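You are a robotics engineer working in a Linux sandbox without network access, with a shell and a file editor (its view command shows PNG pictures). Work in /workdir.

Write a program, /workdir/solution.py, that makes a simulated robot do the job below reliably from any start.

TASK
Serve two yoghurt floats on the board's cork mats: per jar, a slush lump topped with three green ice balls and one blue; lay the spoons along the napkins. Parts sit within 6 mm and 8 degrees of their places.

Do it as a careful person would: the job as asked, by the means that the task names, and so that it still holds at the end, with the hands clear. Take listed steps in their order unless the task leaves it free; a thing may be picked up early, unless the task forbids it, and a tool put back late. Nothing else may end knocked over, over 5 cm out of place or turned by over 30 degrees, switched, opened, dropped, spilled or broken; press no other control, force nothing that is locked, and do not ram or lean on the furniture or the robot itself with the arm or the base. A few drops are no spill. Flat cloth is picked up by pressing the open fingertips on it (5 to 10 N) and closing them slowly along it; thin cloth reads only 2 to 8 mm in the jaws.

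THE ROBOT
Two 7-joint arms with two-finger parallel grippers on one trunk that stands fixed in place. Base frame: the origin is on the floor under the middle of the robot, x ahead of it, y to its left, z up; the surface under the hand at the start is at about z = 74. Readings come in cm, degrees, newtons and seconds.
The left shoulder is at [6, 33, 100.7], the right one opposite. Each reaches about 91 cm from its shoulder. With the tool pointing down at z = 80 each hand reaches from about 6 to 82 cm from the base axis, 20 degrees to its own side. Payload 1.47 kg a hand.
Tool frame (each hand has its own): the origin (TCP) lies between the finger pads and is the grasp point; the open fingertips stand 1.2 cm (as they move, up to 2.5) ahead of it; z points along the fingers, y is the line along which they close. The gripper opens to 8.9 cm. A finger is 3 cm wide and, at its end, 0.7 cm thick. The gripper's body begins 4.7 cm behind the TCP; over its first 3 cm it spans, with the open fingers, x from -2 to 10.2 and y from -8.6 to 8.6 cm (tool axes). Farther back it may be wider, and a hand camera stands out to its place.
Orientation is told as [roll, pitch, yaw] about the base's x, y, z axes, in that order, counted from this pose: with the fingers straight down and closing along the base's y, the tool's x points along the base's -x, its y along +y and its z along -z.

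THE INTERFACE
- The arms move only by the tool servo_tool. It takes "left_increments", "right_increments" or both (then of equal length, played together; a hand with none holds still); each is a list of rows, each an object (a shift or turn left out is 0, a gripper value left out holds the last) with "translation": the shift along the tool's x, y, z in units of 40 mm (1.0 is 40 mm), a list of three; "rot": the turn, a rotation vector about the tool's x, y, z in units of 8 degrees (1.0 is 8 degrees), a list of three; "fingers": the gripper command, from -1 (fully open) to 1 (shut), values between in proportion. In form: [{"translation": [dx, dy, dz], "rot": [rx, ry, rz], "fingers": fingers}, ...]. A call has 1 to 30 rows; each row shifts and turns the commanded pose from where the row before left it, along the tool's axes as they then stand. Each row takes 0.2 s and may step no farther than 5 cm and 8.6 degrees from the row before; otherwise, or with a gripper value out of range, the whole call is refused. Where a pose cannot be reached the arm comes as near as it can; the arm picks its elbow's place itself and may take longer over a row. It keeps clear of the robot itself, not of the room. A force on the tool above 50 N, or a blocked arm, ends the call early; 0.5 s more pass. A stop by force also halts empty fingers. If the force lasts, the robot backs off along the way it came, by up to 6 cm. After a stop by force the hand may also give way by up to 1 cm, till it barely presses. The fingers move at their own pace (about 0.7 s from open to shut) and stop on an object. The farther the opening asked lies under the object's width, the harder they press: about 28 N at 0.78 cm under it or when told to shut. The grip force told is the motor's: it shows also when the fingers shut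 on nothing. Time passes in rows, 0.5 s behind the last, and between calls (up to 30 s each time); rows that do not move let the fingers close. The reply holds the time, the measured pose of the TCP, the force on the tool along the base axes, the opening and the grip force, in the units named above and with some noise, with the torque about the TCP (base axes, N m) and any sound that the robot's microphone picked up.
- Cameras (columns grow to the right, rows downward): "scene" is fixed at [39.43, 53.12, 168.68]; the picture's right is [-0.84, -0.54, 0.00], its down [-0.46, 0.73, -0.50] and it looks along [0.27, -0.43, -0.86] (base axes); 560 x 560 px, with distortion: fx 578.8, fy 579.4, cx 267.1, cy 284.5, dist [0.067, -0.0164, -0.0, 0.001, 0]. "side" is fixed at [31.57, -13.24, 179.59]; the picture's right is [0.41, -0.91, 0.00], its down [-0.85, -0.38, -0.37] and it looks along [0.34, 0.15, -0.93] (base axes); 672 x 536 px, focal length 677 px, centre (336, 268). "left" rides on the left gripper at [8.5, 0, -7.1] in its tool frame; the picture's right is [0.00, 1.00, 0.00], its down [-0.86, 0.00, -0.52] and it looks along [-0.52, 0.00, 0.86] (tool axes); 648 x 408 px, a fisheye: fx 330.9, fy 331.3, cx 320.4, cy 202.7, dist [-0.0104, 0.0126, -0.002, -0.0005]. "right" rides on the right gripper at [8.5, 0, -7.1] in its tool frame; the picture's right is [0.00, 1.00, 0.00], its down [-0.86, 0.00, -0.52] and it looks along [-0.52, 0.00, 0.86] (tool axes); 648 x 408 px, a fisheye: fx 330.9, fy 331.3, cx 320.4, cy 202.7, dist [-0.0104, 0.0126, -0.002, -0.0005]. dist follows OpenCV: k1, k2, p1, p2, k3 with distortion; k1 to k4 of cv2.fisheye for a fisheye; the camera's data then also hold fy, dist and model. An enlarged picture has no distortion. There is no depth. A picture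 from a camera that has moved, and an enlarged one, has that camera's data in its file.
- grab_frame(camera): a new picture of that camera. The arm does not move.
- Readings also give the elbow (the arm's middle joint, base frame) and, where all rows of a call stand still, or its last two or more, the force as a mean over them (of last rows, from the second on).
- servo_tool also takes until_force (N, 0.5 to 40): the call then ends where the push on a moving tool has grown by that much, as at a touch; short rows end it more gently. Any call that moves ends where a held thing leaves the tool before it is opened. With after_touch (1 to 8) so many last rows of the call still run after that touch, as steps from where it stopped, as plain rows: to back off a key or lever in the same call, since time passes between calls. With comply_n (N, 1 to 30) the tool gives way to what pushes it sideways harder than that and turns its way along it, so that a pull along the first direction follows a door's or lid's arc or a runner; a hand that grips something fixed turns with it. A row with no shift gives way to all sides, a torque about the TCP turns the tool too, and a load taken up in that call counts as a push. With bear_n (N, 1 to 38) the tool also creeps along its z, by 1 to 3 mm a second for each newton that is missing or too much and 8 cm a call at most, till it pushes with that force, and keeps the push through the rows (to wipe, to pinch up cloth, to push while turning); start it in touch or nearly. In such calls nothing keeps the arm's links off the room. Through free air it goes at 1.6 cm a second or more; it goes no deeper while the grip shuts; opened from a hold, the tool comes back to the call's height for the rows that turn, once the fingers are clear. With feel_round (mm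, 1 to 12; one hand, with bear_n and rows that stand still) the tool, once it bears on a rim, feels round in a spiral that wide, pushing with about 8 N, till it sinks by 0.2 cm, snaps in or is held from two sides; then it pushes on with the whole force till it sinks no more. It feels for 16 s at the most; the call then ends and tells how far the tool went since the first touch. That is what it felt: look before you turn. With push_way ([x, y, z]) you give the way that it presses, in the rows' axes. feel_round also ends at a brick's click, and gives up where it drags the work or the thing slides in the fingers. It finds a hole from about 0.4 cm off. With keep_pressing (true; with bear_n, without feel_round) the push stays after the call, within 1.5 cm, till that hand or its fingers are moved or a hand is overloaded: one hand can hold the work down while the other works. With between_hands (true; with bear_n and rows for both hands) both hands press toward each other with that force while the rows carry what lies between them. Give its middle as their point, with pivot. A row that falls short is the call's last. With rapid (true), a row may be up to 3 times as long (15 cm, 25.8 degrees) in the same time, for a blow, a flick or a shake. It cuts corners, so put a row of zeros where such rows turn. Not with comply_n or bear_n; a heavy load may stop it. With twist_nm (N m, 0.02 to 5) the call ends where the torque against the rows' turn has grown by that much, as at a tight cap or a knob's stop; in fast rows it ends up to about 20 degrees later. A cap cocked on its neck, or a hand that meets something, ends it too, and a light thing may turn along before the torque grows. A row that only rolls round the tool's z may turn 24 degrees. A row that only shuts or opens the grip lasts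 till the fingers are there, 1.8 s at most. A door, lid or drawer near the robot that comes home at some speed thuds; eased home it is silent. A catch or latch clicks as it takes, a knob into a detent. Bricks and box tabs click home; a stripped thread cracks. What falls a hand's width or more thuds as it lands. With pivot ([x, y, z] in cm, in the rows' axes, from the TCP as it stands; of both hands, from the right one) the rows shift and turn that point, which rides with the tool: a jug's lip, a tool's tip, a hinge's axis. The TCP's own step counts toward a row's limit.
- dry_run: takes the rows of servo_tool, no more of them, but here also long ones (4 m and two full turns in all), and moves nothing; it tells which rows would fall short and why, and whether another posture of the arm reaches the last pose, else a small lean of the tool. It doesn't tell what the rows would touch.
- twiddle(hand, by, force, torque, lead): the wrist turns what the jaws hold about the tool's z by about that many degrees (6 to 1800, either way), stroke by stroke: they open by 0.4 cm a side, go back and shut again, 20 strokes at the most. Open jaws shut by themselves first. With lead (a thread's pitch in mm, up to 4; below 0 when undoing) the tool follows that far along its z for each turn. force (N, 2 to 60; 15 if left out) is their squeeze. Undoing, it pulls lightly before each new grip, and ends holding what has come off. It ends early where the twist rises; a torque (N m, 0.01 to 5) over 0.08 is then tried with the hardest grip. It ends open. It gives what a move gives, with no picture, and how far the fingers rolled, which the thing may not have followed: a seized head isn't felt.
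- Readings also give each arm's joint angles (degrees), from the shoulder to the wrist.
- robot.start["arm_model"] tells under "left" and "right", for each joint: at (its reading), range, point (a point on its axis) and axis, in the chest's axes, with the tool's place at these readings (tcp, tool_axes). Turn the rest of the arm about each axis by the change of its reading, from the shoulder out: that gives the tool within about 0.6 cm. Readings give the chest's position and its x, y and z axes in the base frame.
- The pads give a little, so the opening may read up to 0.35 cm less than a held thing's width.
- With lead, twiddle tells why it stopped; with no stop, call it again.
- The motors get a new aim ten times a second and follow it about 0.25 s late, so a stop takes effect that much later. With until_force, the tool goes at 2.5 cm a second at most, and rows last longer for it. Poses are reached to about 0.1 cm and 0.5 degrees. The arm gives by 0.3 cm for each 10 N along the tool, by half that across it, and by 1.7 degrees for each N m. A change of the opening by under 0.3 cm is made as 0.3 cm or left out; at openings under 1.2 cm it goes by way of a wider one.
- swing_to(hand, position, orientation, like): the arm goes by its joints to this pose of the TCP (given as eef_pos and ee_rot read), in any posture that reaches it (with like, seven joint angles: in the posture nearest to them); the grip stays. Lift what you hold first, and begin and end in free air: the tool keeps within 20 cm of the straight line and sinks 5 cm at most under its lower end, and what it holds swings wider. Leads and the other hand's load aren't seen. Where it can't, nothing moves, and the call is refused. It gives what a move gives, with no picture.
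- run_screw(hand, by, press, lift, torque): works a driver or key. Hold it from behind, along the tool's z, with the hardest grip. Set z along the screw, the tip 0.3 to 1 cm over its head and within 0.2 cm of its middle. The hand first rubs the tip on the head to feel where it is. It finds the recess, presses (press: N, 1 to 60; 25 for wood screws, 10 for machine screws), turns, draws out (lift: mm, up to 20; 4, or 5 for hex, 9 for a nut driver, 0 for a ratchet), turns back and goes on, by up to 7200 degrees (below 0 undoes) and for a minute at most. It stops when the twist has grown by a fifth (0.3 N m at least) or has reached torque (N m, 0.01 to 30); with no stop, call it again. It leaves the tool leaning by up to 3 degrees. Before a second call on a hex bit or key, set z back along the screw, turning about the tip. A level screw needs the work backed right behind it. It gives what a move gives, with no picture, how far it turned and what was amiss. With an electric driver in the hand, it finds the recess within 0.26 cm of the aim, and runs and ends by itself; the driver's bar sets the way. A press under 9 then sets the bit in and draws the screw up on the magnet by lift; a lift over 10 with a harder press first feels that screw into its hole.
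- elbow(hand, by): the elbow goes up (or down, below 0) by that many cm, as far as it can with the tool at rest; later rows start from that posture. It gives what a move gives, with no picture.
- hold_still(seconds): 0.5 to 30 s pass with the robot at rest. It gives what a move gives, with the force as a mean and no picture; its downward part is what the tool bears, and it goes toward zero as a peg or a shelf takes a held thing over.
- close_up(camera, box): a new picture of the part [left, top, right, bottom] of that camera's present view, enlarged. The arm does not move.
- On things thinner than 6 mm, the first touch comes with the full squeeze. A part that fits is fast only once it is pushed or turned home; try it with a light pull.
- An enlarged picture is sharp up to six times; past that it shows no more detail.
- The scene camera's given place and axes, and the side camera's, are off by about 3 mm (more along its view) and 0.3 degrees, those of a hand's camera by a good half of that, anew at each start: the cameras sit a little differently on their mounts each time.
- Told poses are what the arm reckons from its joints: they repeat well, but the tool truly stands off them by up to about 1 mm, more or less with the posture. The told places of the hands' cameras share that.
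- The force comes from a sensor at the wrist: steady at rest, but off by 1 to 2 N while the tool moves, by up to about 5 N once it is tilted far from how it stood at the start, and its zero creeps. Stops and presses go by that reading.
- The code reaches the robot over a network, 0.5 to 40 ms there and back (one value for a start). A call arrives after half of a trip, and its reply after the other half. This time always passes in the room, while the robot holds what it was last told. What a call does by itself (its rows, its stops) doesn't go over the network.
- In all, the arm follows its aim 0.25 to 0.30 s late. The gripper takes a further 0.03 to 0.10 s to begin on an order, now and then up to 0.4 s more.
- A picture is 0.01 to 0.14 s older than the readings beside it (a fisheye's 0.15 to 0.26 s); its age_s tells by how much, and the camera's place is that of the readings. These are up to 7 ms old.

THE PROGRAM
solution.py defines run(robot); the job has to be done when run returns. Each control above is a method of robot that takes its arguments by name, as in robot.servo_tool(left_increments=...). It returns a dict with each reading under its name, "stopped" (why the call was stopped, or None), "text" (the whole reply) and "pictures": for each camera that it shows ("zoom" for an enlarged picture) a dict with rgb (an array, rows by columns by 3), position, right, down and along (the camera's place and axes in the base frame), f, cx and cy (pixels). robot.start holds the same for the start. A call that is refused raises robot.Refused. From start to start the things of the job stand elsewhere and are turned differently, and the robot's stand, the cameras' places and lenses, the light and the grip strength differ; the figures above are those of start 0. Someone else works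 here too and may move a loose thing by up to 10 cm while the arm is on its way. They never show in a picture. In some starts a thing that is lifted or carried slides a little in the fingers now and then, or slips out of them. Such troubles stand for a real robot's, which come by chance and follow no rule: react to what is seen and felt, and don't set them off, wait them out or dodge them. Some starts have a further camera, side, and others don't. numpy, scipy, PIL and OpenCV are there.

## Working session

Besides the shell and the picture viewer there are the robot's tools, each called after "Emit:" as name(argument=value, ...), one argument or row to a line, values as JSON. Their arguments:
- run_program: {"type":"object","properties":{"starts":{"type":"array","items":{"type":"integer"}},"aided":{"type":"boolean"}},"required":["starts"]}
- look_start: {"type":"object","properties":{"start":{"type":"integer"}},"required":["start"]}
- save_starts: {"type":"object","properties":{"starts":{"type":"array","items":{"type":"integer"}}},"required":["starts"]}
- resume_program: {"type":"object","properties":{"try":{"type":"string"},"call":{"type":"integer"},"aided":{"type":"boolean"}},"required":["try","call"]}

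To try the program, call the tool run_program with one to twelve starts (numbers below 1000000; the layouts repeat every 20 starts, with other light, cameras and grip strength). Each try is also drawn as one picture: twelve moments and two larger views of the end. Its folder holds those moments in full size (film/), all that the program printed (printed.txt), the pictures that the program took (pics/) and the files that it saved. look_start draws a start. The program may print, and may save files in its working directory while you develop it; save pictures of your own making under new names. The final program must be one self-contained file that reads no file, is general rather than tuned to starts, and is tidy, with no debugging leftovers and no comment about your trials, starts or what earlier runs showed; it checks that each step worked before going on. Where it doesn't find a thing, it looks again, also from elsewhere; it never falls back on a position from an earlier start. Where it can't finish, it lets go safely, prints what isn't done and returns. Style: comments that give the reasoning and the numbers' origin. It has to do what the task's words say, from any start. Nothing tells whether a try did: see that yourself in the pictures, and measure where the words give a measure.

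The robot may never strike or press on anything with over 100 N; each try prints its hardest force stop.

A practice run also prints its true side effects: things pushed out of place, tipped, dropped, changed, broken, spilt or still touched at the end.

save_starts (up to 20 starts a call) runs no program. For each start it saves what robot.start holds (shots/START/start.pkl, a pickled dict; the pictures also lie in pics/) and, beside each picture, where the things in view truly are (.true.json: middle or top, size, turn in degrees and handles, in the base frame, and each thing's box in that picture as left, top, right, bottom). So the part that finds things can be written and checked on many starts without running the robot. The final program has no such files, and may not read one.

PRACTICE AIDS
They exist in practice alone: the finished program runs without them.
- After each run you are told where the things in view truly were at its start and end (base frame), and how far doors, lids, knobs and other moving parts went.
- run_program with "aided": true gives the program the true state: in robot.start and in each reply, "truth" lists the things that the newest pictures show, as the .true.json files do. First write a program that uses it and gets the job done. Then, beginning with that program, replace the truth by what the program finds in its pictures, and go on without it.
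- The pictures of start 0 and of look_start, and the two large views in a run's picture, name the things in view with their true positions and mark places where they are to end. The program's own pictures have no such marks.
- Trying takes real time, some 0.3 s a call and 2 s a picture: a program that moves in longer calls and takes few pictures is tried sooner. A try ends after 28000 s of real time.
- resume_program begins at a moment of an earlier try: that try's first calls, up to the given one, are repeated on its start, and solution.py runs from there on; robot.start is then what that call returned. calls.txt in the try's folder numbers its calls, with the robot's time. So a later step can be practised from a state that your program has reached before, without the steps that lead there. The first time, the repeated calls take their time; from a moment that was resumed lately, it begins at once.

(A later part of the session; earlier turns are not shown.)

```bash
cd /workdir; cat src/e_plan.py
```

```text
# ---------------------------------------------------------------------------------------------
# What stands on the table, and the choice of hand, hold and way.

ABOVE_RIM = 0.2               # the fingers don't fit into a jar with a load: they stop this high


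@dataclass
class Jaws:
    """Openings for one kind of thing.  Ice and slush dent when they are squeezed by more than
    about 0.2 cm, however little force the motor tells, so they are held by opening alone."""
    wide: float               # on the way down to it
    asked: float              # to hold it
    holding: tuple            # what the opening reads with it in the grip
    loose: float              # to let it go


JAWS = {"jar": Jaws(OPEN, 0.0, (6.7, 8.6), OPEN), "lump": Jaws(6.6, 4.52, (4.6, 5.2), 6.6),
        "green": Jaws(4.0, 2.25, (2.0, 2.6), 3.0), "spoon": Jaws(2.6, 0.0, (0.5, 1.4), 2.2)}
JAWS["blue"] = JAWS["green"]


@dataclass
class Goal:
    place: np.ndarray
    jar: Thing = None         # the jar that the thing goes into, if any


@dataclass
class Hold:
    """How the hand stands to a thing."""
    middle: np.ndarray        # the thing's middle in the tool frame
    heading: float            # for a spoon, counted from the spoon's yaw
    tilt: float
    roll: float
    cost: float
    family: tuple             # a thing taken by one hold can be put down by any of its family


def holds(kind):
    """The holds for a kind of thing.  Tilting adds reach, about 4 cm for each 10 degrees."""
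    end = tip(np.mean(JAWS[kind].holding))
    found = []

    def add(on_thing, in_tool, headings, tilt, roll, cost, family):
        axes = tool_axes([0.0, 0.0, 0.0, headings[0], tilt, roll])
        middle = np.array(in_tool) - np.array(on_thing) @ axes
        found.extend(Hold(middle, heading, tilt, roll, cost, family) for heading in headings)

    for tilt in np.arange(-24.0, 49.0, 8.0) if kind == "spoon" else np.arange(0.0, 41.0, 8.0):
        sin, cos = np.sin(np.radians(tilt)), np.cos(np.radians(tilt))
        cost = (tilt / 24.0) ** 2
        if kind == "jar":
            # As near the belly as the rim allows: there is room for 5.55 cm behind the tips.
            below_rim = min(5.1, (5.55 - 3.33 * sin) / cos)
            add((0, 0, HALF[kind] - below_rim), (0, 0, end), HEADINGS, tilt, 0.0, 2 * cost, tilt)
        elif kind == "lump":
            # As high as is safe (its side ends 0.8 above its middle), so that it hangs well into
            # the jar's mouth: the farther it falls, the more it bounces.
            add((0, 0, 0.45), (-PAD * sin, 0, end), HEADINGS, tilt, 0.0, 2 * cost, tilt)
        elif kind in BALLS:
            # The pads' lowest corners go 0.95 below its middle, or less if it lies in a hollow.
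            for low, extra in ((0.95, 0.0), (0.55, 1.5)):
                depth = min(0.8, (low - PAD * (1.0 - sin) * sin) / cos)
                if depth > 0.3:
                    add((0, 0, 0), (-PAD * sin, 0, end - depth), HEADINGS, tilt, 0.0,
                        cost + extra, None)
        else:
            # By the handle, the pads' lowest corners 0.2 above its underside.  Beside a jar the
            # gripper is too wide, so it has to stand or lean toward one end of the spoon.
            for v, end_on, roll in itertools.product(GRIPS, (90.0, 270.0), np.arange(-10, 11, 5.0)):
                # Tilt and roll together turn the closing line, which has to be square to it.
                skew = direction(np.zeros(2), tool_axes([0.0, 0.0, 0.0, 90.0, tilt, roll])[:, 1])
                add((0, v, PAD * abs(sin) - 0.3 + 0.01 * abs(roll)), (0, 0, end), [end_on - skew],
                    tilt, roll, 0.5 * cost + 0.15 * abs(roll) + 0.3 * abs(v - MID_HANDLE),
                    (v, end_on, tilt, roll))
    return found


def turning_holds(lump):
    """The holds for a lump that is upside down or on its edge.  Each is of the family of another
    tilt, so the wrist turns the lump on the way: onto its edge, or so far that it falls flat."""
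    end = tip(JAWS["lump"].asked)
    if lump.tilt == 180.0:
        return [Hold(np.array([1.0, 0.0, end - 0.4]), heading, -40.0, 0.0, 0.0, 40.0)
                for heading in HEADINGS]
    return [Hold(np.array([0.0, 0.0, end - 0.6]), lump.place[3] + turn, tilt, 0.0, cost, family)
            for turn, tilt, family, cost in ((0.0, -16.0, 40.0, 0.0), (0.0, -24.0, 32.0, 1.0),
                                             (180.0, 56.0, 0.0, 3.0), (180.0, 44.0, 0.0, 5.0))]


class Room:
    """What is known to stand on the table."""

    def __init__(self):
        self.things = []
        self.board = self.rest = self.card = None
        self.area = None          # the map's cells in which things can lie
        self.clutter = np.full(MAP_X.shape, 99.0)         # each cell's distance from other things
        self.blur = 0.0           # of the poses' scores, so that what failed is tried otherwise
        self.chance = np.random.default_rng(0)

    def loose(self, kind):
        return [thing for thing in self.things if thing.kind == kind and not thing.served]

    def map_clutter(self, bare):
        """Whatever is neither bare table nor known is the dish or the mould."""
        taken = ~bare & self.area & (over_box(self.board, BOARD, level(TABLE)) > 1.5)
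        if self.rest is not None:
            taken &= over_box(self.rest, REST, level(TABLE)) > 1.0
        for thing in self.things:
            # Seen from the side, a thing also hides some of the table beside it.
            distance = thing.beside(level(TABLE)) - {"jar": 3.5, "lump": 1.5}.get(thing.kind, 1.0)
            if thing.kind == "jar" or taken[(distance > 0.0) & (distance < 0.8)].mean() < 0.5:
                taken &= distance > 0.0
        taken = ndimage.binary_opening(ndimage.binary_closing(taken, iterations=4), np.ones((6, 6)))
        taken = ndimage.binary_closing(taken, iterations=9)       # across a spoon that lies on it
        self.clutter = CELL * (ndimage.distance_transform_edt(~taken) - 1.0)

    def ground(self, points):
        """The height of the table under the point(s), or of the flat thing that stands there."""
        z = np.where(self.clutter[cells(points)] < 0.0, LOW_TOP, TABLE)
        tops = [(self.board, BOARD, BOARD_TOP), (self.rest, REST, REST_TOP)]
        for place, box, top in tops + [(self.rest, fork, SADDLE) for fork in FORKS]:
            if place is not None:
                z = np.where(over_box(place, box, points) < 0.0, top, z)
        return z

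    def resting(self, kind, place):
        """The place with the height that a thing has when it lies there."""
        floor = self.ground(place[:3])
        if kind == "spoon":       # it bridges the highest ground before and behind its grip
            vs = np.arange(HANDLE[2], BOWL[3], 0.3)
            z, behind = self.ground(to_room(place, np.outer(vs, [0.0, 1.0, 0.0]))), vs < MID_HANDLE
            share = (MID_HANDLE - vs[behind, None]) / (vs[~behind] - vs[behind, None])
            floor = ((1.0 - share) * z[behind, None] + share * z[~behind]).max()
        elif floor == BOARD_TOP:
            from_mat = min(apart(to_own(self.board, place[:3]), (u, 0.0)) for u in MATS)
            floor = floor - MAT_DEPTH * (from_mat < MAT_RADIUS - (1.15 if kind in BALLS else 2.65))
        elif floor == LOW_TOP:    # on the dish's floor or in one of the mould's hollows
            floor = TABLE + 0.45 * (kind != "jar")
        return np.r_[place[:2], floor + HALF[kind], place[3]]

    def clearance(self, points, skip=()):
        """The distance of each point from all but the things to skip, among them TABLE.
        Heights are known better than outlines, so room above a flat thing counts five times."""
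        def over(top):
            return 5.0 * (points[..., 2] - top)

        room = over(-np.inf if TABLE in skip else TABLE)
        room = np.minimum(room, corner(self.clutter[cells(points)], over(LOW_TOP)))
        if self.board is not None:
            room = np.minimum(room, corner(over_box(self.board, BOARD, points), over(BOARD_TOP)))
        low, high = points.reshape(-1, 3).min(0) - 12.0, points.reshape(-1, 3).max(0) + 12.0

        def near(place):
            return (low < place[:3]).all() and (place[:3] < high).all()

        if self.rest is not None and near(self.rest):
            u, v, _ = np.moveaxis(to_own(self.rest, points), -1, 0)
            forks = np.min([outside(fork, u, v) for fork in FORKS], 0)
            room = np.minimum(room, corner(outside(REST, u, v), over(REST_TOP)))
            room = np.minimum(room, corner(forks, over(FORK_TOP)))
        if self.card is not None:
            u, v, z = np.moveaxis(to_own(self.card, points), -1, 0)
            lean = np.radians(CARD_LEAN)
            before = corner(z * np.sin(lean) - u * np.cos(lean), np.abs(v) - CARD_HALF)
            room = np.minimum(room, corner(before, z - CARD_HEIGHT))
        for thing in self.things:
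            if thing not in skip and near(thing.place):
                above = points[..., 2] - thing.place[2] - thing.half
                room = np.minimum(room, corner(thing.beside(points), 2.0 * above))
        return room

    def room_at(self, poses, cloud, skip=()):
        """The least clearance of a cloud of tool-frame points at each pose."""
        return self.clearance(carried(poses, cloud), skip).min(1)


def pose_for(arm, kind, hold, goal, middle=None):
    """The pose in which the hand takes or lets go a thing at the goal."""
    heading = hold.heading + (goal.place[3] if kind == "spoon" else 0.0)
    bearing = arm.bearing(goal.place)
    pose = pose_with(goal.place[:3], hold.middle if middle is None else middle,
                     bearing + wrap(heading - bearing), hold.tilt, hold.roll)
    if goal.jar is not None:
        corner_of_pad = tool_axes(pose) @ [-PAD, 0.0, tip(JAWS[kind].asked)]
        pose[2] = goal.jar.place[2] + HALF["jar"] + ABOVE_RIM - corner_of_pad[2]
    return pose


def rate(room, arm, poses, cloud, skip=()):
    """How well each pose suits the arm: 0 at best, -inf if it is out of reach or has no room.
    All obstacles stand on the table, so the way straight down to a free pose is free."""
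    slack = np.minimum(arm.slack(poses), arm.slack([raised(pose) for pose in poses]))
    clear = np.zeros(len(poses))
    if (slack > 0.0).any():
        clear[slack > 0.0] = room.room_at(poses[slack > 0.0], cloud, skip)
    twist = np.abs(poses[:, 3] - arm.bearing(poses))
    # A nearer look may yet shift a place by 0.4 cm, so less room than that costs dear.
    score = -(2.0 * np.maximum(1.5 - clear, 0.0) ** 2 + 0.5 * np.maximum(2.0 - slack, 0.0)
              + 20.0 * np.maximum(0.55 - np.minimum(clear, slack), 0.0) + (twist / 150.0) ** 2)
    return np.where(clear > 0.15, room.chance.normal(score, room.blur), -np.inf)


def ranked(room, arm, thing, goal, choices, middle=None):
    """The best (score, hold) of each family for the thing at the goal."""
    jaws = JAWS[thing.kind]
    skip = [thing] + [other for other in room.things if goal.jar and other.served]
    poses = np.array([pose_for(arm, thing.kind, hold, goal, middle) for hold in choices])
    cloud = np.vstack(gripper(jaws.wide) + gripper(np.mean(jaws.holding))[0:8:4])
    give = 0.1 if middle is None else 0.3         # the fingertips may just touch down beside it
    scores = rate(room, arm, shifted(poses, give * UP), cloud, skip)
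    best = {}
    for score, hold in zip(scores - [hold.cost for hold in choices], choices):
        if score > best.get(hold.family, (-np.inf,))[0]:
            best[hold.family] = score, hold
    return best


@dataclass
class Plan:
    score: float
    arm: Arm
    thing: Thing
    hold: Hold
    goal: Goal


def plan_move(room, arms, things, goal):
    """The best way to bring one of the things to the goal.  If no hand can do it well in one go,
    the plan ends at a free spot of the table from which it can be taken anew."""
    kind = things[0].kind
    choices = holds(kind)

    def options(thing, at=None):
        some = turning_holds(thing) if kind == "lump" and thing.tilt and at is None else choices
        return [ranked(room, arm, thing, at or Goal(thing.place), some) for arm in arms]

    def join(thing, first, last, at):
        plans = [Plan(score + put[family][0], arm, thing, hold, at)
                 for arm, take, put in zip(arms, first, last)
                 for family, (score, hold) in take.items() if family in put]
        return max(plans, key=lambda plan: plan.score, default=Plan(-np.inf, None, thing, None, at))

    takes = {thing: options(thing) for thing in things}
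    puts = options(things[0], goal)
    best = max((join(thing, takes[thing], puts, goal) for thing in things),
               key=lambda plan: plan.score)
    detour = 8.0              # what a second handling costs, in the units of the scores
    if best.score < -detour:
        thing = max(things, key=lambda thing: max(
            [score for take in takes[thing] for score, _ in take.values()], default=-np.inf))
        for spot in itertools.islice(free_spots(room, thing), 60 if kind == "spoon" else 8):
            there = options(thing, spot)
            first = join(thing, takes[thing], there, spot)
            first.score += join(thing, there, puts, goal).score - detour
            best = max(best, first, key=lambda plan: plan.score)
    return best if np.isfinite(best.score) else None


def free_spots(room, thing):
    """Bare spots where both hands reach, on which the thing can be set down for a moment."""
    points = combinations(np.arange(32.0, 70.0, 3.0), np.arange(-24.0, 25.0, 3.0), [TABLE])
    spare = room.clearance(points, (TABLE, thing)) - RADIUS[thing.kind]
    spare[~room.area[cells(points)]] = 0.0
    merit = np.minimum(spare, 3.5) - 0.05 * np.hypot(points[:, 0] - 45.0, 2.0 * points[:, 1])
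    for k in np.argsort(-merit):
        if spare[k] > 1.0:
            for yaw in np.arange(0.0, 360.0, 30.0) if thing.kind == "spoon" else [0.0]:
                yield Goal(np.r_[points[k, :2], TABLE + thing.half, yaw])


def plan_pass(room, arms, spoon, place, spare):
    """Each hand's hold and pose for passing a spoon from one to the other just above a place of
    the table, or None.  They lean 45 degrees to their own sides, which is as far as they can so
    low, and so the spoon ends rolled by a quarter turn."""
    if abs(unit(place[3])[0]) > 0.6 or place[2] > TABLE + 1.0:
        return None           # only beside a spoon that points about ahead do the arms keep apart
    cloud, found = np.vstack(gripper(JAWS["green"].wide)), []
    for arm, v in zip(arms, GRIPS[[-1, 0]]):
        options = []
        for hold in holds("spoon"):
            if hold.family[0] == v and not (hold.tilt or hold.roll):
                upright = pose_for(arm, "spoon", hold, Goal(place))
                roll = -45.0 * SIDE[arm.hand] * np.sign(unit(upright[3])[0])
                pose = pose_with(place[:3] + 2.5 * UP, hold.middle, upright[3], 0.0, roll)
                poses = np.array([upright, pose, drawn_back(pose, 10.0)])
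                options.append((rate(room, arm, poses, cloud, [spoon]).min(), hold, pose))
        score, *best = max(options, key=lambda option: option[0])
        if score < spare - 4.0:
            return None
        found.append(best)
    return found


def shifts_within(most, step):
    """A grid of level shifts of at most that length."""
    line = np.arange(-most, most + step / 2, step)
    grid = combinations(line, line, [0.0])
    return grid[np.linalg.norm(grid, axis=1) <= most]


def distances(points, place):
    return np.linalg.norm(points[..., :2] - place[:2], axis=-1)


def drop_point(goal, balls):
    """The goal moved by a little, so that a ball falling there passes the rim and the other
    balls by as much as it can: a graze would send it across the jar."""
    points, radius = goal.place[:3] + shifts_within(0.6, 0.02), RADIUS["green"]
    spare = [MOUTH - 0.1 - radius - distances(points, goal.jar.place)]
    spare += [distances(points, ball.place) - 2.0 * radius for ball in balls]
    best = np.argmax(np.min(spare, 0).clip(max=0.3) - 0.1 * distances(points, goal.place))
    return Goal(np.r_[points[best], goal.place[3]], goal.jar)


def useful_shifts(jar, targets):
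    """Shifts that bring the things in a jar nearer to their targets, as (thing, shift), the best
    first.  Balls go round the axis, all the same way, as far as the glass and the others allow."""
    axis, found = jar.place, []
    turns = [direction(axis, thing.place) - direction(axis, target)
             for thing, target in targets.items()]
    common = direction(np.zeros(2), unit(np.array(turns)).sum(0))
    for (thing, target), most in itertools.product(targets.items(), (0.8, 0.5, 0.3)):
        shifts = shifts_within(most, 0.05)
        points, radius = thing.place[:3] + shifts, apart(target, axis)
        turn = common + wrap(direction(axis, points) - direction(axis, target) - common)
        error = (distances(points, axis) - radius) ** 2 + (radius * np.radians(turn)) ** 2
        length = np.linalg.norm(shifts, axis=1)
        farthest = max(AT_WALL, apart(thing.place, axis)) + 0.03
        free = (length > 0.12) & (distances(points, axis) < farthest)
        for other, part in itertools.product(targets.keys() - {thing}, (0.5, 1.0)):
            touching = min(2.0 * RADIUS[thing.kind], apart(thing.place, other.place))
            free &= distances(thing.place[:3] + part * shifts, other.place) > touching - 0.01
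        gain = (error[length.argmin()] - error) * free
        if gain.max() > 0.03:
            found.append((gain.max(), thing, shifts[gain.argmax()]))
    return [(thing, shift) for _, thing, shift in sorted(found, key=lambda item: -item[0])]


def touches(rolls):
    """The ways in which the shut fingertips can rest on a thing, as columns: heading from the
    bearing, tilt, roll, the touching point's x and y in the tool frame, and how far beside the
    thing's top that is.  Leaning fingers touch with their lowest edge; on a ball also with
    their end face, and then the last number is NaN."""
    found, xs, ys = [], (-1.2, -0.6, 0.0, 0.6, 1.2), (-0.3, 0.0, 0.3)
    backs = [0.0] if rolls else (0.0, 0.5, 1.0)
    for turn, tilt, roll in combinations(np.arange(-135.0, 136.0, 15.0),
                                         np.arange(-16.0, 33.0, 8.0), np.arange(-24.0, 25.0, 8.0)):
        found += itertools.product([turn], [tilt], [roll], [-PAD * np.sign(tilt)] if tilt else xs,
                                   [0.7 * np.sign(roll)] if roll else ys, backs)
        if rolls and 0.0 < np.hypot(tilt, roll) < 26.0:
            found += itertools.product([turn], [tilt], [roll], xs, ys, [np.nan])
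    return np.array(found).T


def plan_stroke(arm, jar, thing, others, by):
    """First and last pose of a stroke that shifts a thing within a jar, with the shut fingertips
    resting on it; None if the fingers don't fit.  A lump is dragged along, while a ball rolls
    and so goes half as far as the fingers."""
    rolls = thing.kind in BALLS
    turn, tilt, roll, x, y, back = touches(rolls)
    heading, flat, back = arm.bearing(jar.place) + turn, np.isnan(back), np.nan_to_num(back)
    fingers = tool_axes(pose_with(0.0, UP, heading, tilt, roll))[..., 2]
    normal = np.where(flat[:, None], -fingers, UP)
    rolled = rolls * (normal[:, 2:] * by - np.outer(normal @ by, UP))
    touch = thing.place[:3] + HALF[thing.kind] * normal - rolled / 2 - back[:, None] * unit(heading)
    first = pose_with(touch, np.c_[x, y, np.full_like(x, tip(0.0))], heading, tilt, roll)
    last = first + np.c_[by + rolled, np.zeros_like(rolled)]
    sideways = np.abs(unit(heading + 90.0) @ by)
    cost = (0.2 * np.abs(x) + (1.0 + flat) * (tilt ** 2 + 2.0 * roll ** 2) / 400.0
            + np.abs(heading - arm.aim[3]) / 180.0
            + back * (0.3 + sideways)             # a drag beside its middle would turn the lump
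            + rolls * 2.0 * np.maximum(np.abs(y) + sideways / 2 - 0.4, 0.0))
    slack = np.minimum(arm.slack(first), arm.slack(shifted(last, 5.0 * UP)))
    cost += 0.5 * np.maximum(1.5 - slack, 0.0)
    order = np.flatnonzero(slack > 0.0)
    order = order[cost[order].argsort()]
    cloud = np.vstack([gripper(0.0)[k] for k in (0, 1, 2, 4, 5, 6)])
    for part in np.array_split(order, 6):         # the cheapest first: this takes long
        points = np.hstack([carried(first[part], cloud), carried(last[part], cloud)])
        inside = points[..., 2] < jar.place[2] + HALF["jar"] + 0.5
        spare = MOUTH - (distances(points, jar.place) * inside).max(1)
        for ball in others:
            gap = np.linalg.norm(points - ball.place[:3], axis=2).min(1) - RADIUS[ball.kind]
            spare = np.minimum(spare, 2.0 * gap)
        if (spare > 0.15).any():
            merit = np.where(spare > 0.15, 5.0 * np.minimum(spare, 0.45) - cost[part], -np.inf)
            best = part[merit.argmax()]
            return first[best], last[best]
    return None


def plan_pry(room, arm, jar, lump):
    """The poses of a stroke that topples a lump onto its underside, or None.  One finger of the
    open hand goes down behind its top and pushes it against the glass, which levers its foot out.
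    The path is that of a point near its crest, along the way that it falls and above the jar's
    middle.  With them comes the shift that the lump needs if the finger can't get behind it."""
    way = unit(lump.place[3] + 180.0)
    across = np.cross(UP, way)
    ahead, leaning = (lump.place - jar.place)[:3] @ way, lump.tilt < 60.0
    behind = ahead - (1.1 if leaning else HALF["lump"] + 0.4)
    path = np.array([(0.0, 3.0), (0.3, 3.0), (0.85, 3.35), (1.4, 3.1), (1.7, 2.2)]) @ [way, UP]
    bearing, best = arm.bearing(jar.place), (-np.inf, None)
    turn, tilt, roll, aside = combinations(
        np.arange(-30.0, 31.0, 15.0), np.arange(-16.0, 33.0, 8.0), np.arange(-16.0, 17.0, 8.0),
        np.arange(-0.6, 0.7, 0.3)).T
    parts = gripper(OPEN)
    for side, finger in ((1.0, parts[:3]), (-1.0, parts[4:7])):
        heading = bearing + wrap(lump.place[3] + 90.0 * side + turn - bearing)
        edge = np.array([0.0, side * OPEN / 2, tip(OPEN)])
        poses = np.array([pose_with(jar.place[:3] + point + np.outer(aside, across), edge, heading,
                                    tilt, roll) for point in path])
        # A slanting top is met by the pad's lowest corner; pushed lower down, it would wedge.
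        poses[..., 2] += leaning * PAD * np.abs(np.sin(np.radians(tilt)))
        # How far back each pose could go, and how far on, before the finger meets the glass.
        points = np.array([carried(row, np.vstack(finger)) for row in poses]) - jar.place[:3]
        chord = np.sqrt(np.maximum((MOUTH - 0.22) ** 2 - (points @ across) ** 2, 0.0))
        chord[points[..., 2] > HALF["jar"] + 0.3] = np.inf
        back, on = (chord + points @ way).min(2), (chord - points @ way).min(2)
        start = np.maximum(-back[0], behind)
        short = np.maximum(-on, 0.0)
        poses[..., :3] += np.vstack([start, -short[1:]])[..., None] * way
        score = np.min([rate(room, arm, row, np.vstack(parts), [jar]) for row in poses[[0, -1]]], 0)
        score -= (4.0 * (start - behind + short.sum(0)) + (turn / 15.0) ** 2 + np.abs(aside)
                  + (tilt ** 2 + roll ** 2) / 600.0)
        fits = ((back + on).min(0) > 0.1) & (short.max(0) < 0.5)
        score[~fits | (start > max(behind + 0.2, -0.5))] = -np.inf
        k = score.argmax()
        if score[k] > best[0]:    # 1.2 ahead of the axis, it would meet the glass
            best = score[k], (poses[:, k], way * max(min(start[k] + 2.1, 1.0) - ahead, 0.2))
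    return best[1]


def route(room, arm, goal, cloud, heights, tilts, skip=()):
    """Waypoints to a pose: up, across and down, as low and as straight as there is room for, and
    on the way tilted by no more than the first of the tilts that the arm's reach allows."""
    start = arm.aim
    across = unit(direction(start, goal) + 90.0)
    ends = itertools.product(*[sorted({max(height, pose[2]) for height in heights})
                               for pose in (start, goal)])
    ways = sorted(itertools.product(tilts, ends, (0.0, -8.0, 8.0, -15.0, 15.0, -24.0, 24.0),
                                    (0.75, 0.5, 0.25)),
                  key=lambda way: (way[0], 0.7 * way[1][0] + 0.3 * way[1][1] + 0.12 * abs(way[2])))
    best = -np.inf, None
    for tilt, (leaving, arriving), aside, part in ways:
        first, last = raised(start, leaving), raised(goal, arriving)
        straight = first + part * (last - first)
        middle = shifted(straight, aside * across)
        middle[2], middle[4] = min(middle[2], leaving), min(middle[4], tilt)
        bent = np.abs(middle - straight).max() > 1.0
        poses = np.vstack([np.linspace(a, b, 3 + int(np.abs(b - a).max() / 2.0))
                           for a, b in ((first, middle), (middle, last))])
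        room_left = room.room_at(poses, cloud, skip)
        # Where the way begins or ends in a tight place, it need not be roomier than that.
        margin = min(room_left.min() - min(1.5, room_left[0], room_left[-1]) + 0.2,
                     arm.slack(poses).min() + 0.8,
                     middle[0] - min(24.0, first[0], last[0]) + 0.1)      # nearer is the trunk
        if margin > best[0]:
            best = margin, [first, middle, last, goal] if bent else [first, last, goal]
        if margin > 0.0:
            break
    return best[1]
```

```bash
cd /workdir; sed -n 1,380p src/f_job.py
```

```text
# ---------------------------------------------------------------------------------------------
# The job.

# Places of the left camera (x, y, heading, tilt) that between them show the working area; the
# right one takes their mirror images, in an order that keeps the two hands apart.
SURVEY = np.array([(44.0, 38.0, 0.0, 18.0), (69.0, 38.0, 0.0, 26.0), (70.0, 12.0, -10.0, 26.0),
                   (45.0, 12.0, -10.0, 18.0)])
SURVEY_ORDER = ((0, 0), (1, 1), (2, 1), (1, 2), (0, 3), (3, 0))
SURVEY_HEIGHT = 111.0
ABOVE = {"jar": 19.0, "spoon": 24.0}      # a camera this far above them has its fingers clear


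@dataclass(eq=False)
class Slot:
    """One place of the finished dish, as an offset from the board or from a jar's slot."""
    name: str
    kind: str
    offset: tuple
    jar: "Slot" = None
    waiting: tuple = None     # a ball's offset until its jar is full
    thing: Thing = None
    tries: int = 0

    def goal(self, board, waiting=False):
        jar = self.jar and self.jar.thing
        base = board if jar is None else np.r_[jar.place[:3], board[3]]
        return Goal(np.r_[to_room(base, self.waiting if waiting else self.offset), board[3]], jar)

    def suits(self, thing, board, within):
        """Whether a thing lies that near this place, and a spoon turned by as little."""
        goal = self.goal(board).place
        turned = abs(wrap(thing.place[3] - goal[3])) * (self.kind == "spoon")
        off = max(apart(thing.place, goal), turned / 13.0)
        return thing.kind == self.kind and off < within and not (thing.tilt or thing.flipped)


def recipe():
    """The slots in the card's order."""
    jars = [Slot(f"jar {n}", "jar", (u, 0.0, HALF["jar"] - MAT_DEPTH))
            for n, u in enumerate(MATS, 1)]
    lumps = [Slot(f"lump in {jar.name}", "lump", (0.0, 0.0, LUMP_IN_JAR), jar) for jar in jars]
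    on_lump = [0.0, 0.0, LUMP_IN_JAR + HALF["lump"] + HALF["green"]]
    balls = [Slot(f"{kind} ball in {jar.name}", kind, TOPPING_RADIUS * unit(angle) + on_lump, jar,
                  AT_WALL * unit(waiting) + on_lump)
             for jar in jars for kind, angle, waiting in TOPPING]
    spoons = [Slot(f"spoon {n}", "spoon", ((box[0] + box[1]) / 2, 0.1, HALF["spoon"]))
              for n, box in enumerate(NAPKINS, 1)]
    return jars + lumps + balls + spoons


@dataclass
class Load:
    """A thing in the fingers."""
    arm: Arm
    thing: Thing
    hold: Hold
    middle: np.ndarray        # its middle in the tool frame
    gap: float                # the opening with it there

    def place(self):
        pose = self.arm.aim
        return np.r_[pose[:3] + tool_axes(pose) @ self.middle, pose[3] - self.hold.heading]

    def points(self):
        kind = self.thing.kind
        return to_room(self.place(), skin(kind) * [1.0, 1.0, self.thing.half / HALF[kind]])


class Job:
    def __init__(self, robot):
        self.robot, self.link = robot, Link(robot)
        self.arms = [Arm(self.link, hand) for hand in HANDS]
        self.room, self.slots = Room(), recipe()
        self.tuning = {}          # for each arm, its camera's shift and colour cast
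        self.load = None
        self.fallen = set()       # the kinds of which one has slipped out of the fingers
        self.strokes = 60         # strokes left to mend with; a lump or a ball takes up to three

    def note(self, *what):
        pass

    # Looking.

    def photo(self, arm):
        arm.settle()
        picture = self.robot.grab_frame(camera=arm.hand)["pictures"][arm.hand]
        return View(picture, arm.aim, arm.gap)

    def look(self, arm):
        return self.photo(arm).calibrate(*self.tuning[arm])

    def sweep(self):
        """Views of the whole table; the first sweep also calibrates the cameras."""
        photos = {arm: {} for arm in self.arms}
        for arm in self.arms:
            if arm.askew():
                self.park(arm)
        # When looking again has not helped, the cameras go to other places and face other ways.
        stations = SURVEY + bool(self.room.blur) * self.room.chance.uniform(
            (-8.0, 0.0, -15.0, 0.0), (0.0, 6.0, 15.0, 0.0), SURVEY.shape)
        for pair in SURVEY_ORDER:
            ways = {}
            for arm, k in zip(self.arms, pair):
                x, y, heading, tilt = stations[k]
                side = SIDE[arm.hand]
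                pose = pose_with([x, side * y, SURVEY_HEIGHT], CAMERA, side * heading, tilt)
                ways[arm] = arm.steps([pose], 4.0)
            if self.link.play(ways):
                raise Trouble("an arm was stopped while looking the table over")
            for arm, k in zip(self.arms, pair):
                if k not in photos[arm]:
                    photos[arm][k] = self.photo(arm)
        views = []
        for arm in self.arms:
            own = list(photos[arm].values())
            if arm not in self.tuning:
                shift = fit(own, finger_outline, [0.0] * 3, [0.5] * 3, [0.3] * 3).place
                self.tuning[arm] = shift, table_cast(own)
            views += [view.calibrate(*self.tuning[arm]) for view in own]
        return views

    def hide_jars(self, view):
        for thing in self.room.things:
            if thing.kind == "jar" and thing.served:
                view.hide(to_room(thing.place, skin("jar")))

    def survey(self):
        """Note anew where everything lies that is not served yet."""
        room, views = self.room, self.sweep()
        bare, room.area = bare_table(views)
        room.card = find_card(views, room.area)
        if room.card is not None:
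            room.area &= over_box(room.card, (0.0, 99.0, -CARD_HALF, CARD_HALF), level(TABLE)) > 1.0
        for view in views:
            hide_card(view, room.card)
            self.hide_jars(view)
        yaws = np.arange(0.0, 360.0, 6.0) if room.board is None else (
            room.board[3] + np.arange(-48.0, 49.0, 6.0))
        board = find_board(views, room.area, yaws)
        if board is None:
            raise Trouble("the board is not in view")
        room.board = board
        known = {kind: [thing.place for thing in room.loose(kind)] for kind in KINDS}
        served = [thing for thing in room.things if thing.served]
        room.things = list(served)
        for kind in KINDS:
            count = sum(slot.kind == kind for slot in self.missing())
            if count:
                places = [place for place in find(views, kind, room.area, known=known[kind])
                          if all(apart(place, thing.place) > 1.5 for thing in served)]
                room.things += [Thing(kind, place) for place in places[:count]]
        # At first the spoons lie on their rest and tell its yaw.
        alike = [spoon.place for spoon in room.loose("spoon")] if room.rest is None else [room.rest]
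        if alike:
            off_board = room.area & (over_box(board, BOARD, level(TABLE)) > 3.0)
            rest = find_rest(views, off_board, alike[0][3])
            room.rest = room.rest if rest is None else rest
        room.map_clutter(bare)
        for thing in room.things:
            if not thing.served:
                thing.place = room.resting(thing.kind, thing.place)
                for slot in self.missing():
                    if slot.jar is None and slot.suits(thing, board, 0.7):
                        slot.thing, thing.served = thing, True

    def overlook(self, arm, point, height, heading=None):
        """A view straight down on a point, from at least that far above it."""
        heading = arm.aim[3] if heading is None else heading
        options = combinations(np.arange(-180.0, 181.0, 15.0), (16.0, 24.0, 32.0, 40.0),
                               (0.0, 2.0, 4.0))
        poses = np.array([pose_with(point + (height + higher) * UP, CAMERA, heading + turn, tilt)
                          for turn, tilt, higher in options])
        gap = None if self.load else OPEN
        scores = rate(self.room, arm, poses, *self.bulk(arm, gap))
        scores -= np.abs(options - [0.0, 16.0, 0.0]) @ [0.02, 0.02, 0.1]
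        if not np.isfinite(scores.max()):
            raise Trouble("no view from above can be reached")
        self.travel(arm, poses[scores.argmax()], gap)
        return self.look(arm)

    def look_past_jars(self, arm, thing):
        """A view of a thing, or None if too much of it is seen through a served jar."""
        view, points = self.look(arm), to_room(thing.place, skin(thing.kind))[None]
        shown = view.sample("light", points)[1].sum()
        self.hide_jars(view)
        return view if view.sample("light", points)[1].sum() > 0.7 * shown else None

    def check_load(self, stopped=None):
        """Make sure that the load is still held as it was taken."""
        load = self.load
        kind, gap = load.thing.kind, load.arm.gap
        low, high = JAWS[kind].holding
        if "left the tool" in (stopped or "") or not low < gap < high:
            self.load = None
            self.fallen.add(kind)
            raise Trouble(f"the {kind} is not in the fingers")
        slide = 4.0 * (load.gap - gap)        # a jar narrows by 0.25 cm for each cm of its height
        if kind == "jar" and slide > 1.0:
            load.middle -= slide * UP @ tool_axes(load.arm.aim)
            load.gap = gap
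            raise Trouble("the jar slid down in the fingers")

    def carries_jar(self):
        return self.load is not None and self.load.thing.kind == "jar"

    # Moving.

    def bulk(self, arm, gap=None):
        """The hand with its load as tool-frame points, and the things that are part of it."""
        cloud = np.vstack(gripper(arm.gap if gap is None else gap))
        if self.load is None:
            return cloud, ()
        held = (self.load.points() - arm.aim[:3]) @ tool_axes(arm.aim)
        return np.vstack([cloud, held]), (self.load.thing,)

    def go(self, arm, *way, step=4.0, gap=None):
        """Move through free air, and make sure of having arrived with the load."""
        poses = arm.steps(way, step)
        # A jar that slips is caught again by its neck, and that ends no call.  It goes in legs of
        # two rows, so that it is not dragged far before the opening shows it.
        leg = 2 if self.carries_jar() else len(poses)
        for first in range(0, len(poses), leg):
            stopped = arm.play(poses[first:first + leg], gap)
            if self.load:
                self.check_load(stopped)
            if stopped:
                break
        if stopped or np.linalg.norm(arm.measured()[:3] - way[-1][:3]) > 1.5:
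            raise Trouble(f"the {arm.hand} arm did not arrive: {stopped}")

    def go_round(self, arm, pose, gap=None):
        """Go to a pose by a way that keeps clear of everything."""
        # Tilted further at mid range, the tool lines up with the forearm and the wrist flips.
        upright = apart(arm.aim, pose) > 12.0 and not self.carries_jar()
        tilts = (24.0, 90.0) if upright else (90.0,)
        heights, step = (TRAVEL, TRAVEL + 5.0), 4.0
        if self.load:
            # Low and slowly: what slips out from under 4 cm stays upright, and a ball that is
            # lost at 10 cm/s rolls less than 5 cm.  A jar needs room to slide unnoticed.
            hanging = arm.aim[2] - self.load.points()[:, 2].min() + 0.7 * self.carries_jar()
            heights, step = hanging + BOARD_TOP + np.array([0.9, 2.3, 4.3, 10.3, 14.0]), 2.0
        cloud, skip = self.bulk(arm, gap)
        first, *way = route(self.room, arm, pose, cloud, heights, tilts, skip)
        if first[2] > arm.aim[2] + 0.1:
            self.go(arm, first, step=step / 2)
        self.go(arm, *way, step=step, gap=gap)

    def travel(self, arm, pose, gap=None):
        """The same, with a second try in the arm's best posture.  A swing would spill a jar."""
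        try:
            self.go_round(arm, pose, gap)
        except OutOfReach:
            if self.carries_jar():
                raise
            arm.rise(arm.home[2])
            arm.swing_home()
            self.go_round(arm, pose, gap)

    def park(self, arm):
        """Stand aside, high and on the arm's own side."""
        if np.abs(arm.aim - arm.home).max() > 2.0:
            self.travel(arm, arm.home, OPEN)
        if arm.askew():
            arm.swing_home()

    def make_ready(self, arm):
        """Leave the table to this arm, in a posture from which it reaches all of its range."""
        for other in self.arms:
            if other is not arm or arm.askew():
                self.park(other)

    def nearest_arm(self, place):
        return min(self.arms, key=lambda arm: apart(arm.shoulder, place))

    # Taking and putting.

    def take(self, plan):
        arm, thing, kind = plan.arm, plan.thing, plan.thing.kind
        jaws = JAWS[kind]

        def grasp():
            return pose_for(arm, kind, plan.hold, Goal(thing.place))

        def sighted(views):
            if kind == "lump" and thing.tilt:     # only from above does it show how it lies
                return thing.place
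            found = refit(views, kind, thing.place)
            if found is None:
                raise Trouble(f"the {kind} is not where it was")
            return self.room.resting(kind, found.place)

        far = None
        # Only from about straight above does a rim show evenly all round, and a height not matter.
        if kind != "jar" and plan.hold.tilt >= 0.0:
            self.travel(arm, raised(grasp()), OPEN)
            far = self.look_past_jars(arm, thing)
        far = far or self.overlook(arm, thing.place[:3], ABOVE["jar"], grasp()[3])
        thing.place = sighted([far])
        # A second look, with the fingertips just above it, is as late as a look can be.
        above = {"jar": 7.0, "spoon": 5.0}.get(kind, 3.5)
        self.travel(arm, shifted(grasp(), [0.0, 0.0, above]), max(jaws.wide, 5.0))
        near = self.look_past_jars(arm, thing)
        if near:
            place = sighted([near])
            if apart(place, thing.place) > 0.5:
                thing.place = place
            elif kind != "jar":
                thing.place = sighted([far, near])
        pose = grasp()
        self.go(arm, shifted(pose, [0.0, 0.0, above - 0.7]), gap=jaws.wide)
        # What a spoon lies on that is neither in its forks nor on the board is only guessed, so
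        # the fingers feel for it.
        doubt = 0.9 * (kind == "spoon" and thing.place[2] < SADDLE + HALF[kind] - 0.1)
        if arm.feel(shifted(pose, -doubt * UP), 4.0, 0.3):
            if arm.aim[2] > pose[2] + 0.45 + doubt:
                raise Trouble(f"the fingers met something on the way down to the {kind}")
            arm.move(shifted(arm.aim, 0.25 * UP))
        thing.place[2] += bool(doubt) * (arm.aim[2] - pose[2])
        arm.grip(jaws.asked)
        arm.settle()
        middle = (thing.place[:3] - arm.aim[:3]) @ tool_axes(arm.aim)
        middle[1] = 0.0           # the jaws centre it
        self.load = Load(arm, thing, plan.hold, middle, arm.gap)
        self.check_load()

    def put_pose(self, goal):
        """The best pose for the load at the goal."""
        load = self.load
        kind, family = load.thing.kind, load.hold.family
        choices = [hold for hold in holds(kind) if hold.family == family]
        best = ranked(self.room, load.arm, load.thing, goal, choices, load.middle)
        if not best:
            raise Trouble(f"the {kind} can't be brought to its place")
        return pose_for(load.arm, kind, best[family][1], goal, load.middle)

    def release(self):
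        arm, thing = self.load.arm, self.load.thing
        thing.place, self.load = self.load.place(), None
        arm.grip(JAWS[thing.kind].loose)
        self.go(arm, shifted(arm.aim, [0.0, 0.0, 6.5 if thing.kind == "jar" else 3.0]), step=1.5)

    def set_down(self, pose):
        """Lower the load till it stands, and let it go."""
        arm, kind = self.load.arm, self.load.thing.kind
        near = shifted(pose, [0.0, 0.0, 0.9])
        met = arm.feel(near, 4.0, 0.4)
        if not met:
            arm.trim(near)
            met = arm.feel(shifted(pose, [0.0, 0.0, -0.6]), 2.0, 0.1)
        self.note("down", met, arm.aim - pose)
        if met and arm.aim[2] > pose[2] + 1.5:
            raise Trouble(f"the {kind} met something on the way down")
        self.release()

    def put_on_table(self, goal):
        pose = self.put_pose(goal)
        self.travel(self.load.arm, shifted(pose, [0.0, 0.0, 2.0]))
        self.set_down(pose)

    def put_on_board(self, slot):
        arm = self.load.arm
        pose = self.put_pose(slot.goal(self.room.board))
        self.travel(arm, shifted(pose, [0.0, 0.0, 2.0]))
        view = self.look(arm)
        view.hide(self.load.points())
        self.sight_board(view)
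        self.set_down(pose)

    def put_in_jar(self, slot):
        load, room, jar = self.load, self.room, slot.jar.thing
        arm = load.arm
        heading = self.put_pose(slot.goal(room.board))[3]
        view = self.overlook(arm, jar.place[:3], ABOVE["jar"], heading)
        slide = slide_of(view, slot.kind, load.middle)
        self.note("inhand", load.middle, slide, slide_of.last.agree)
        if slide is None and slot.kind in BALLS:      # round a ball the jaws read as when empty
            raise Trouble(f"the {slot.kind} does not show between the fingers")
        if slide and abs(slide) > 0.3:                # less than that is the measure's scatter
```

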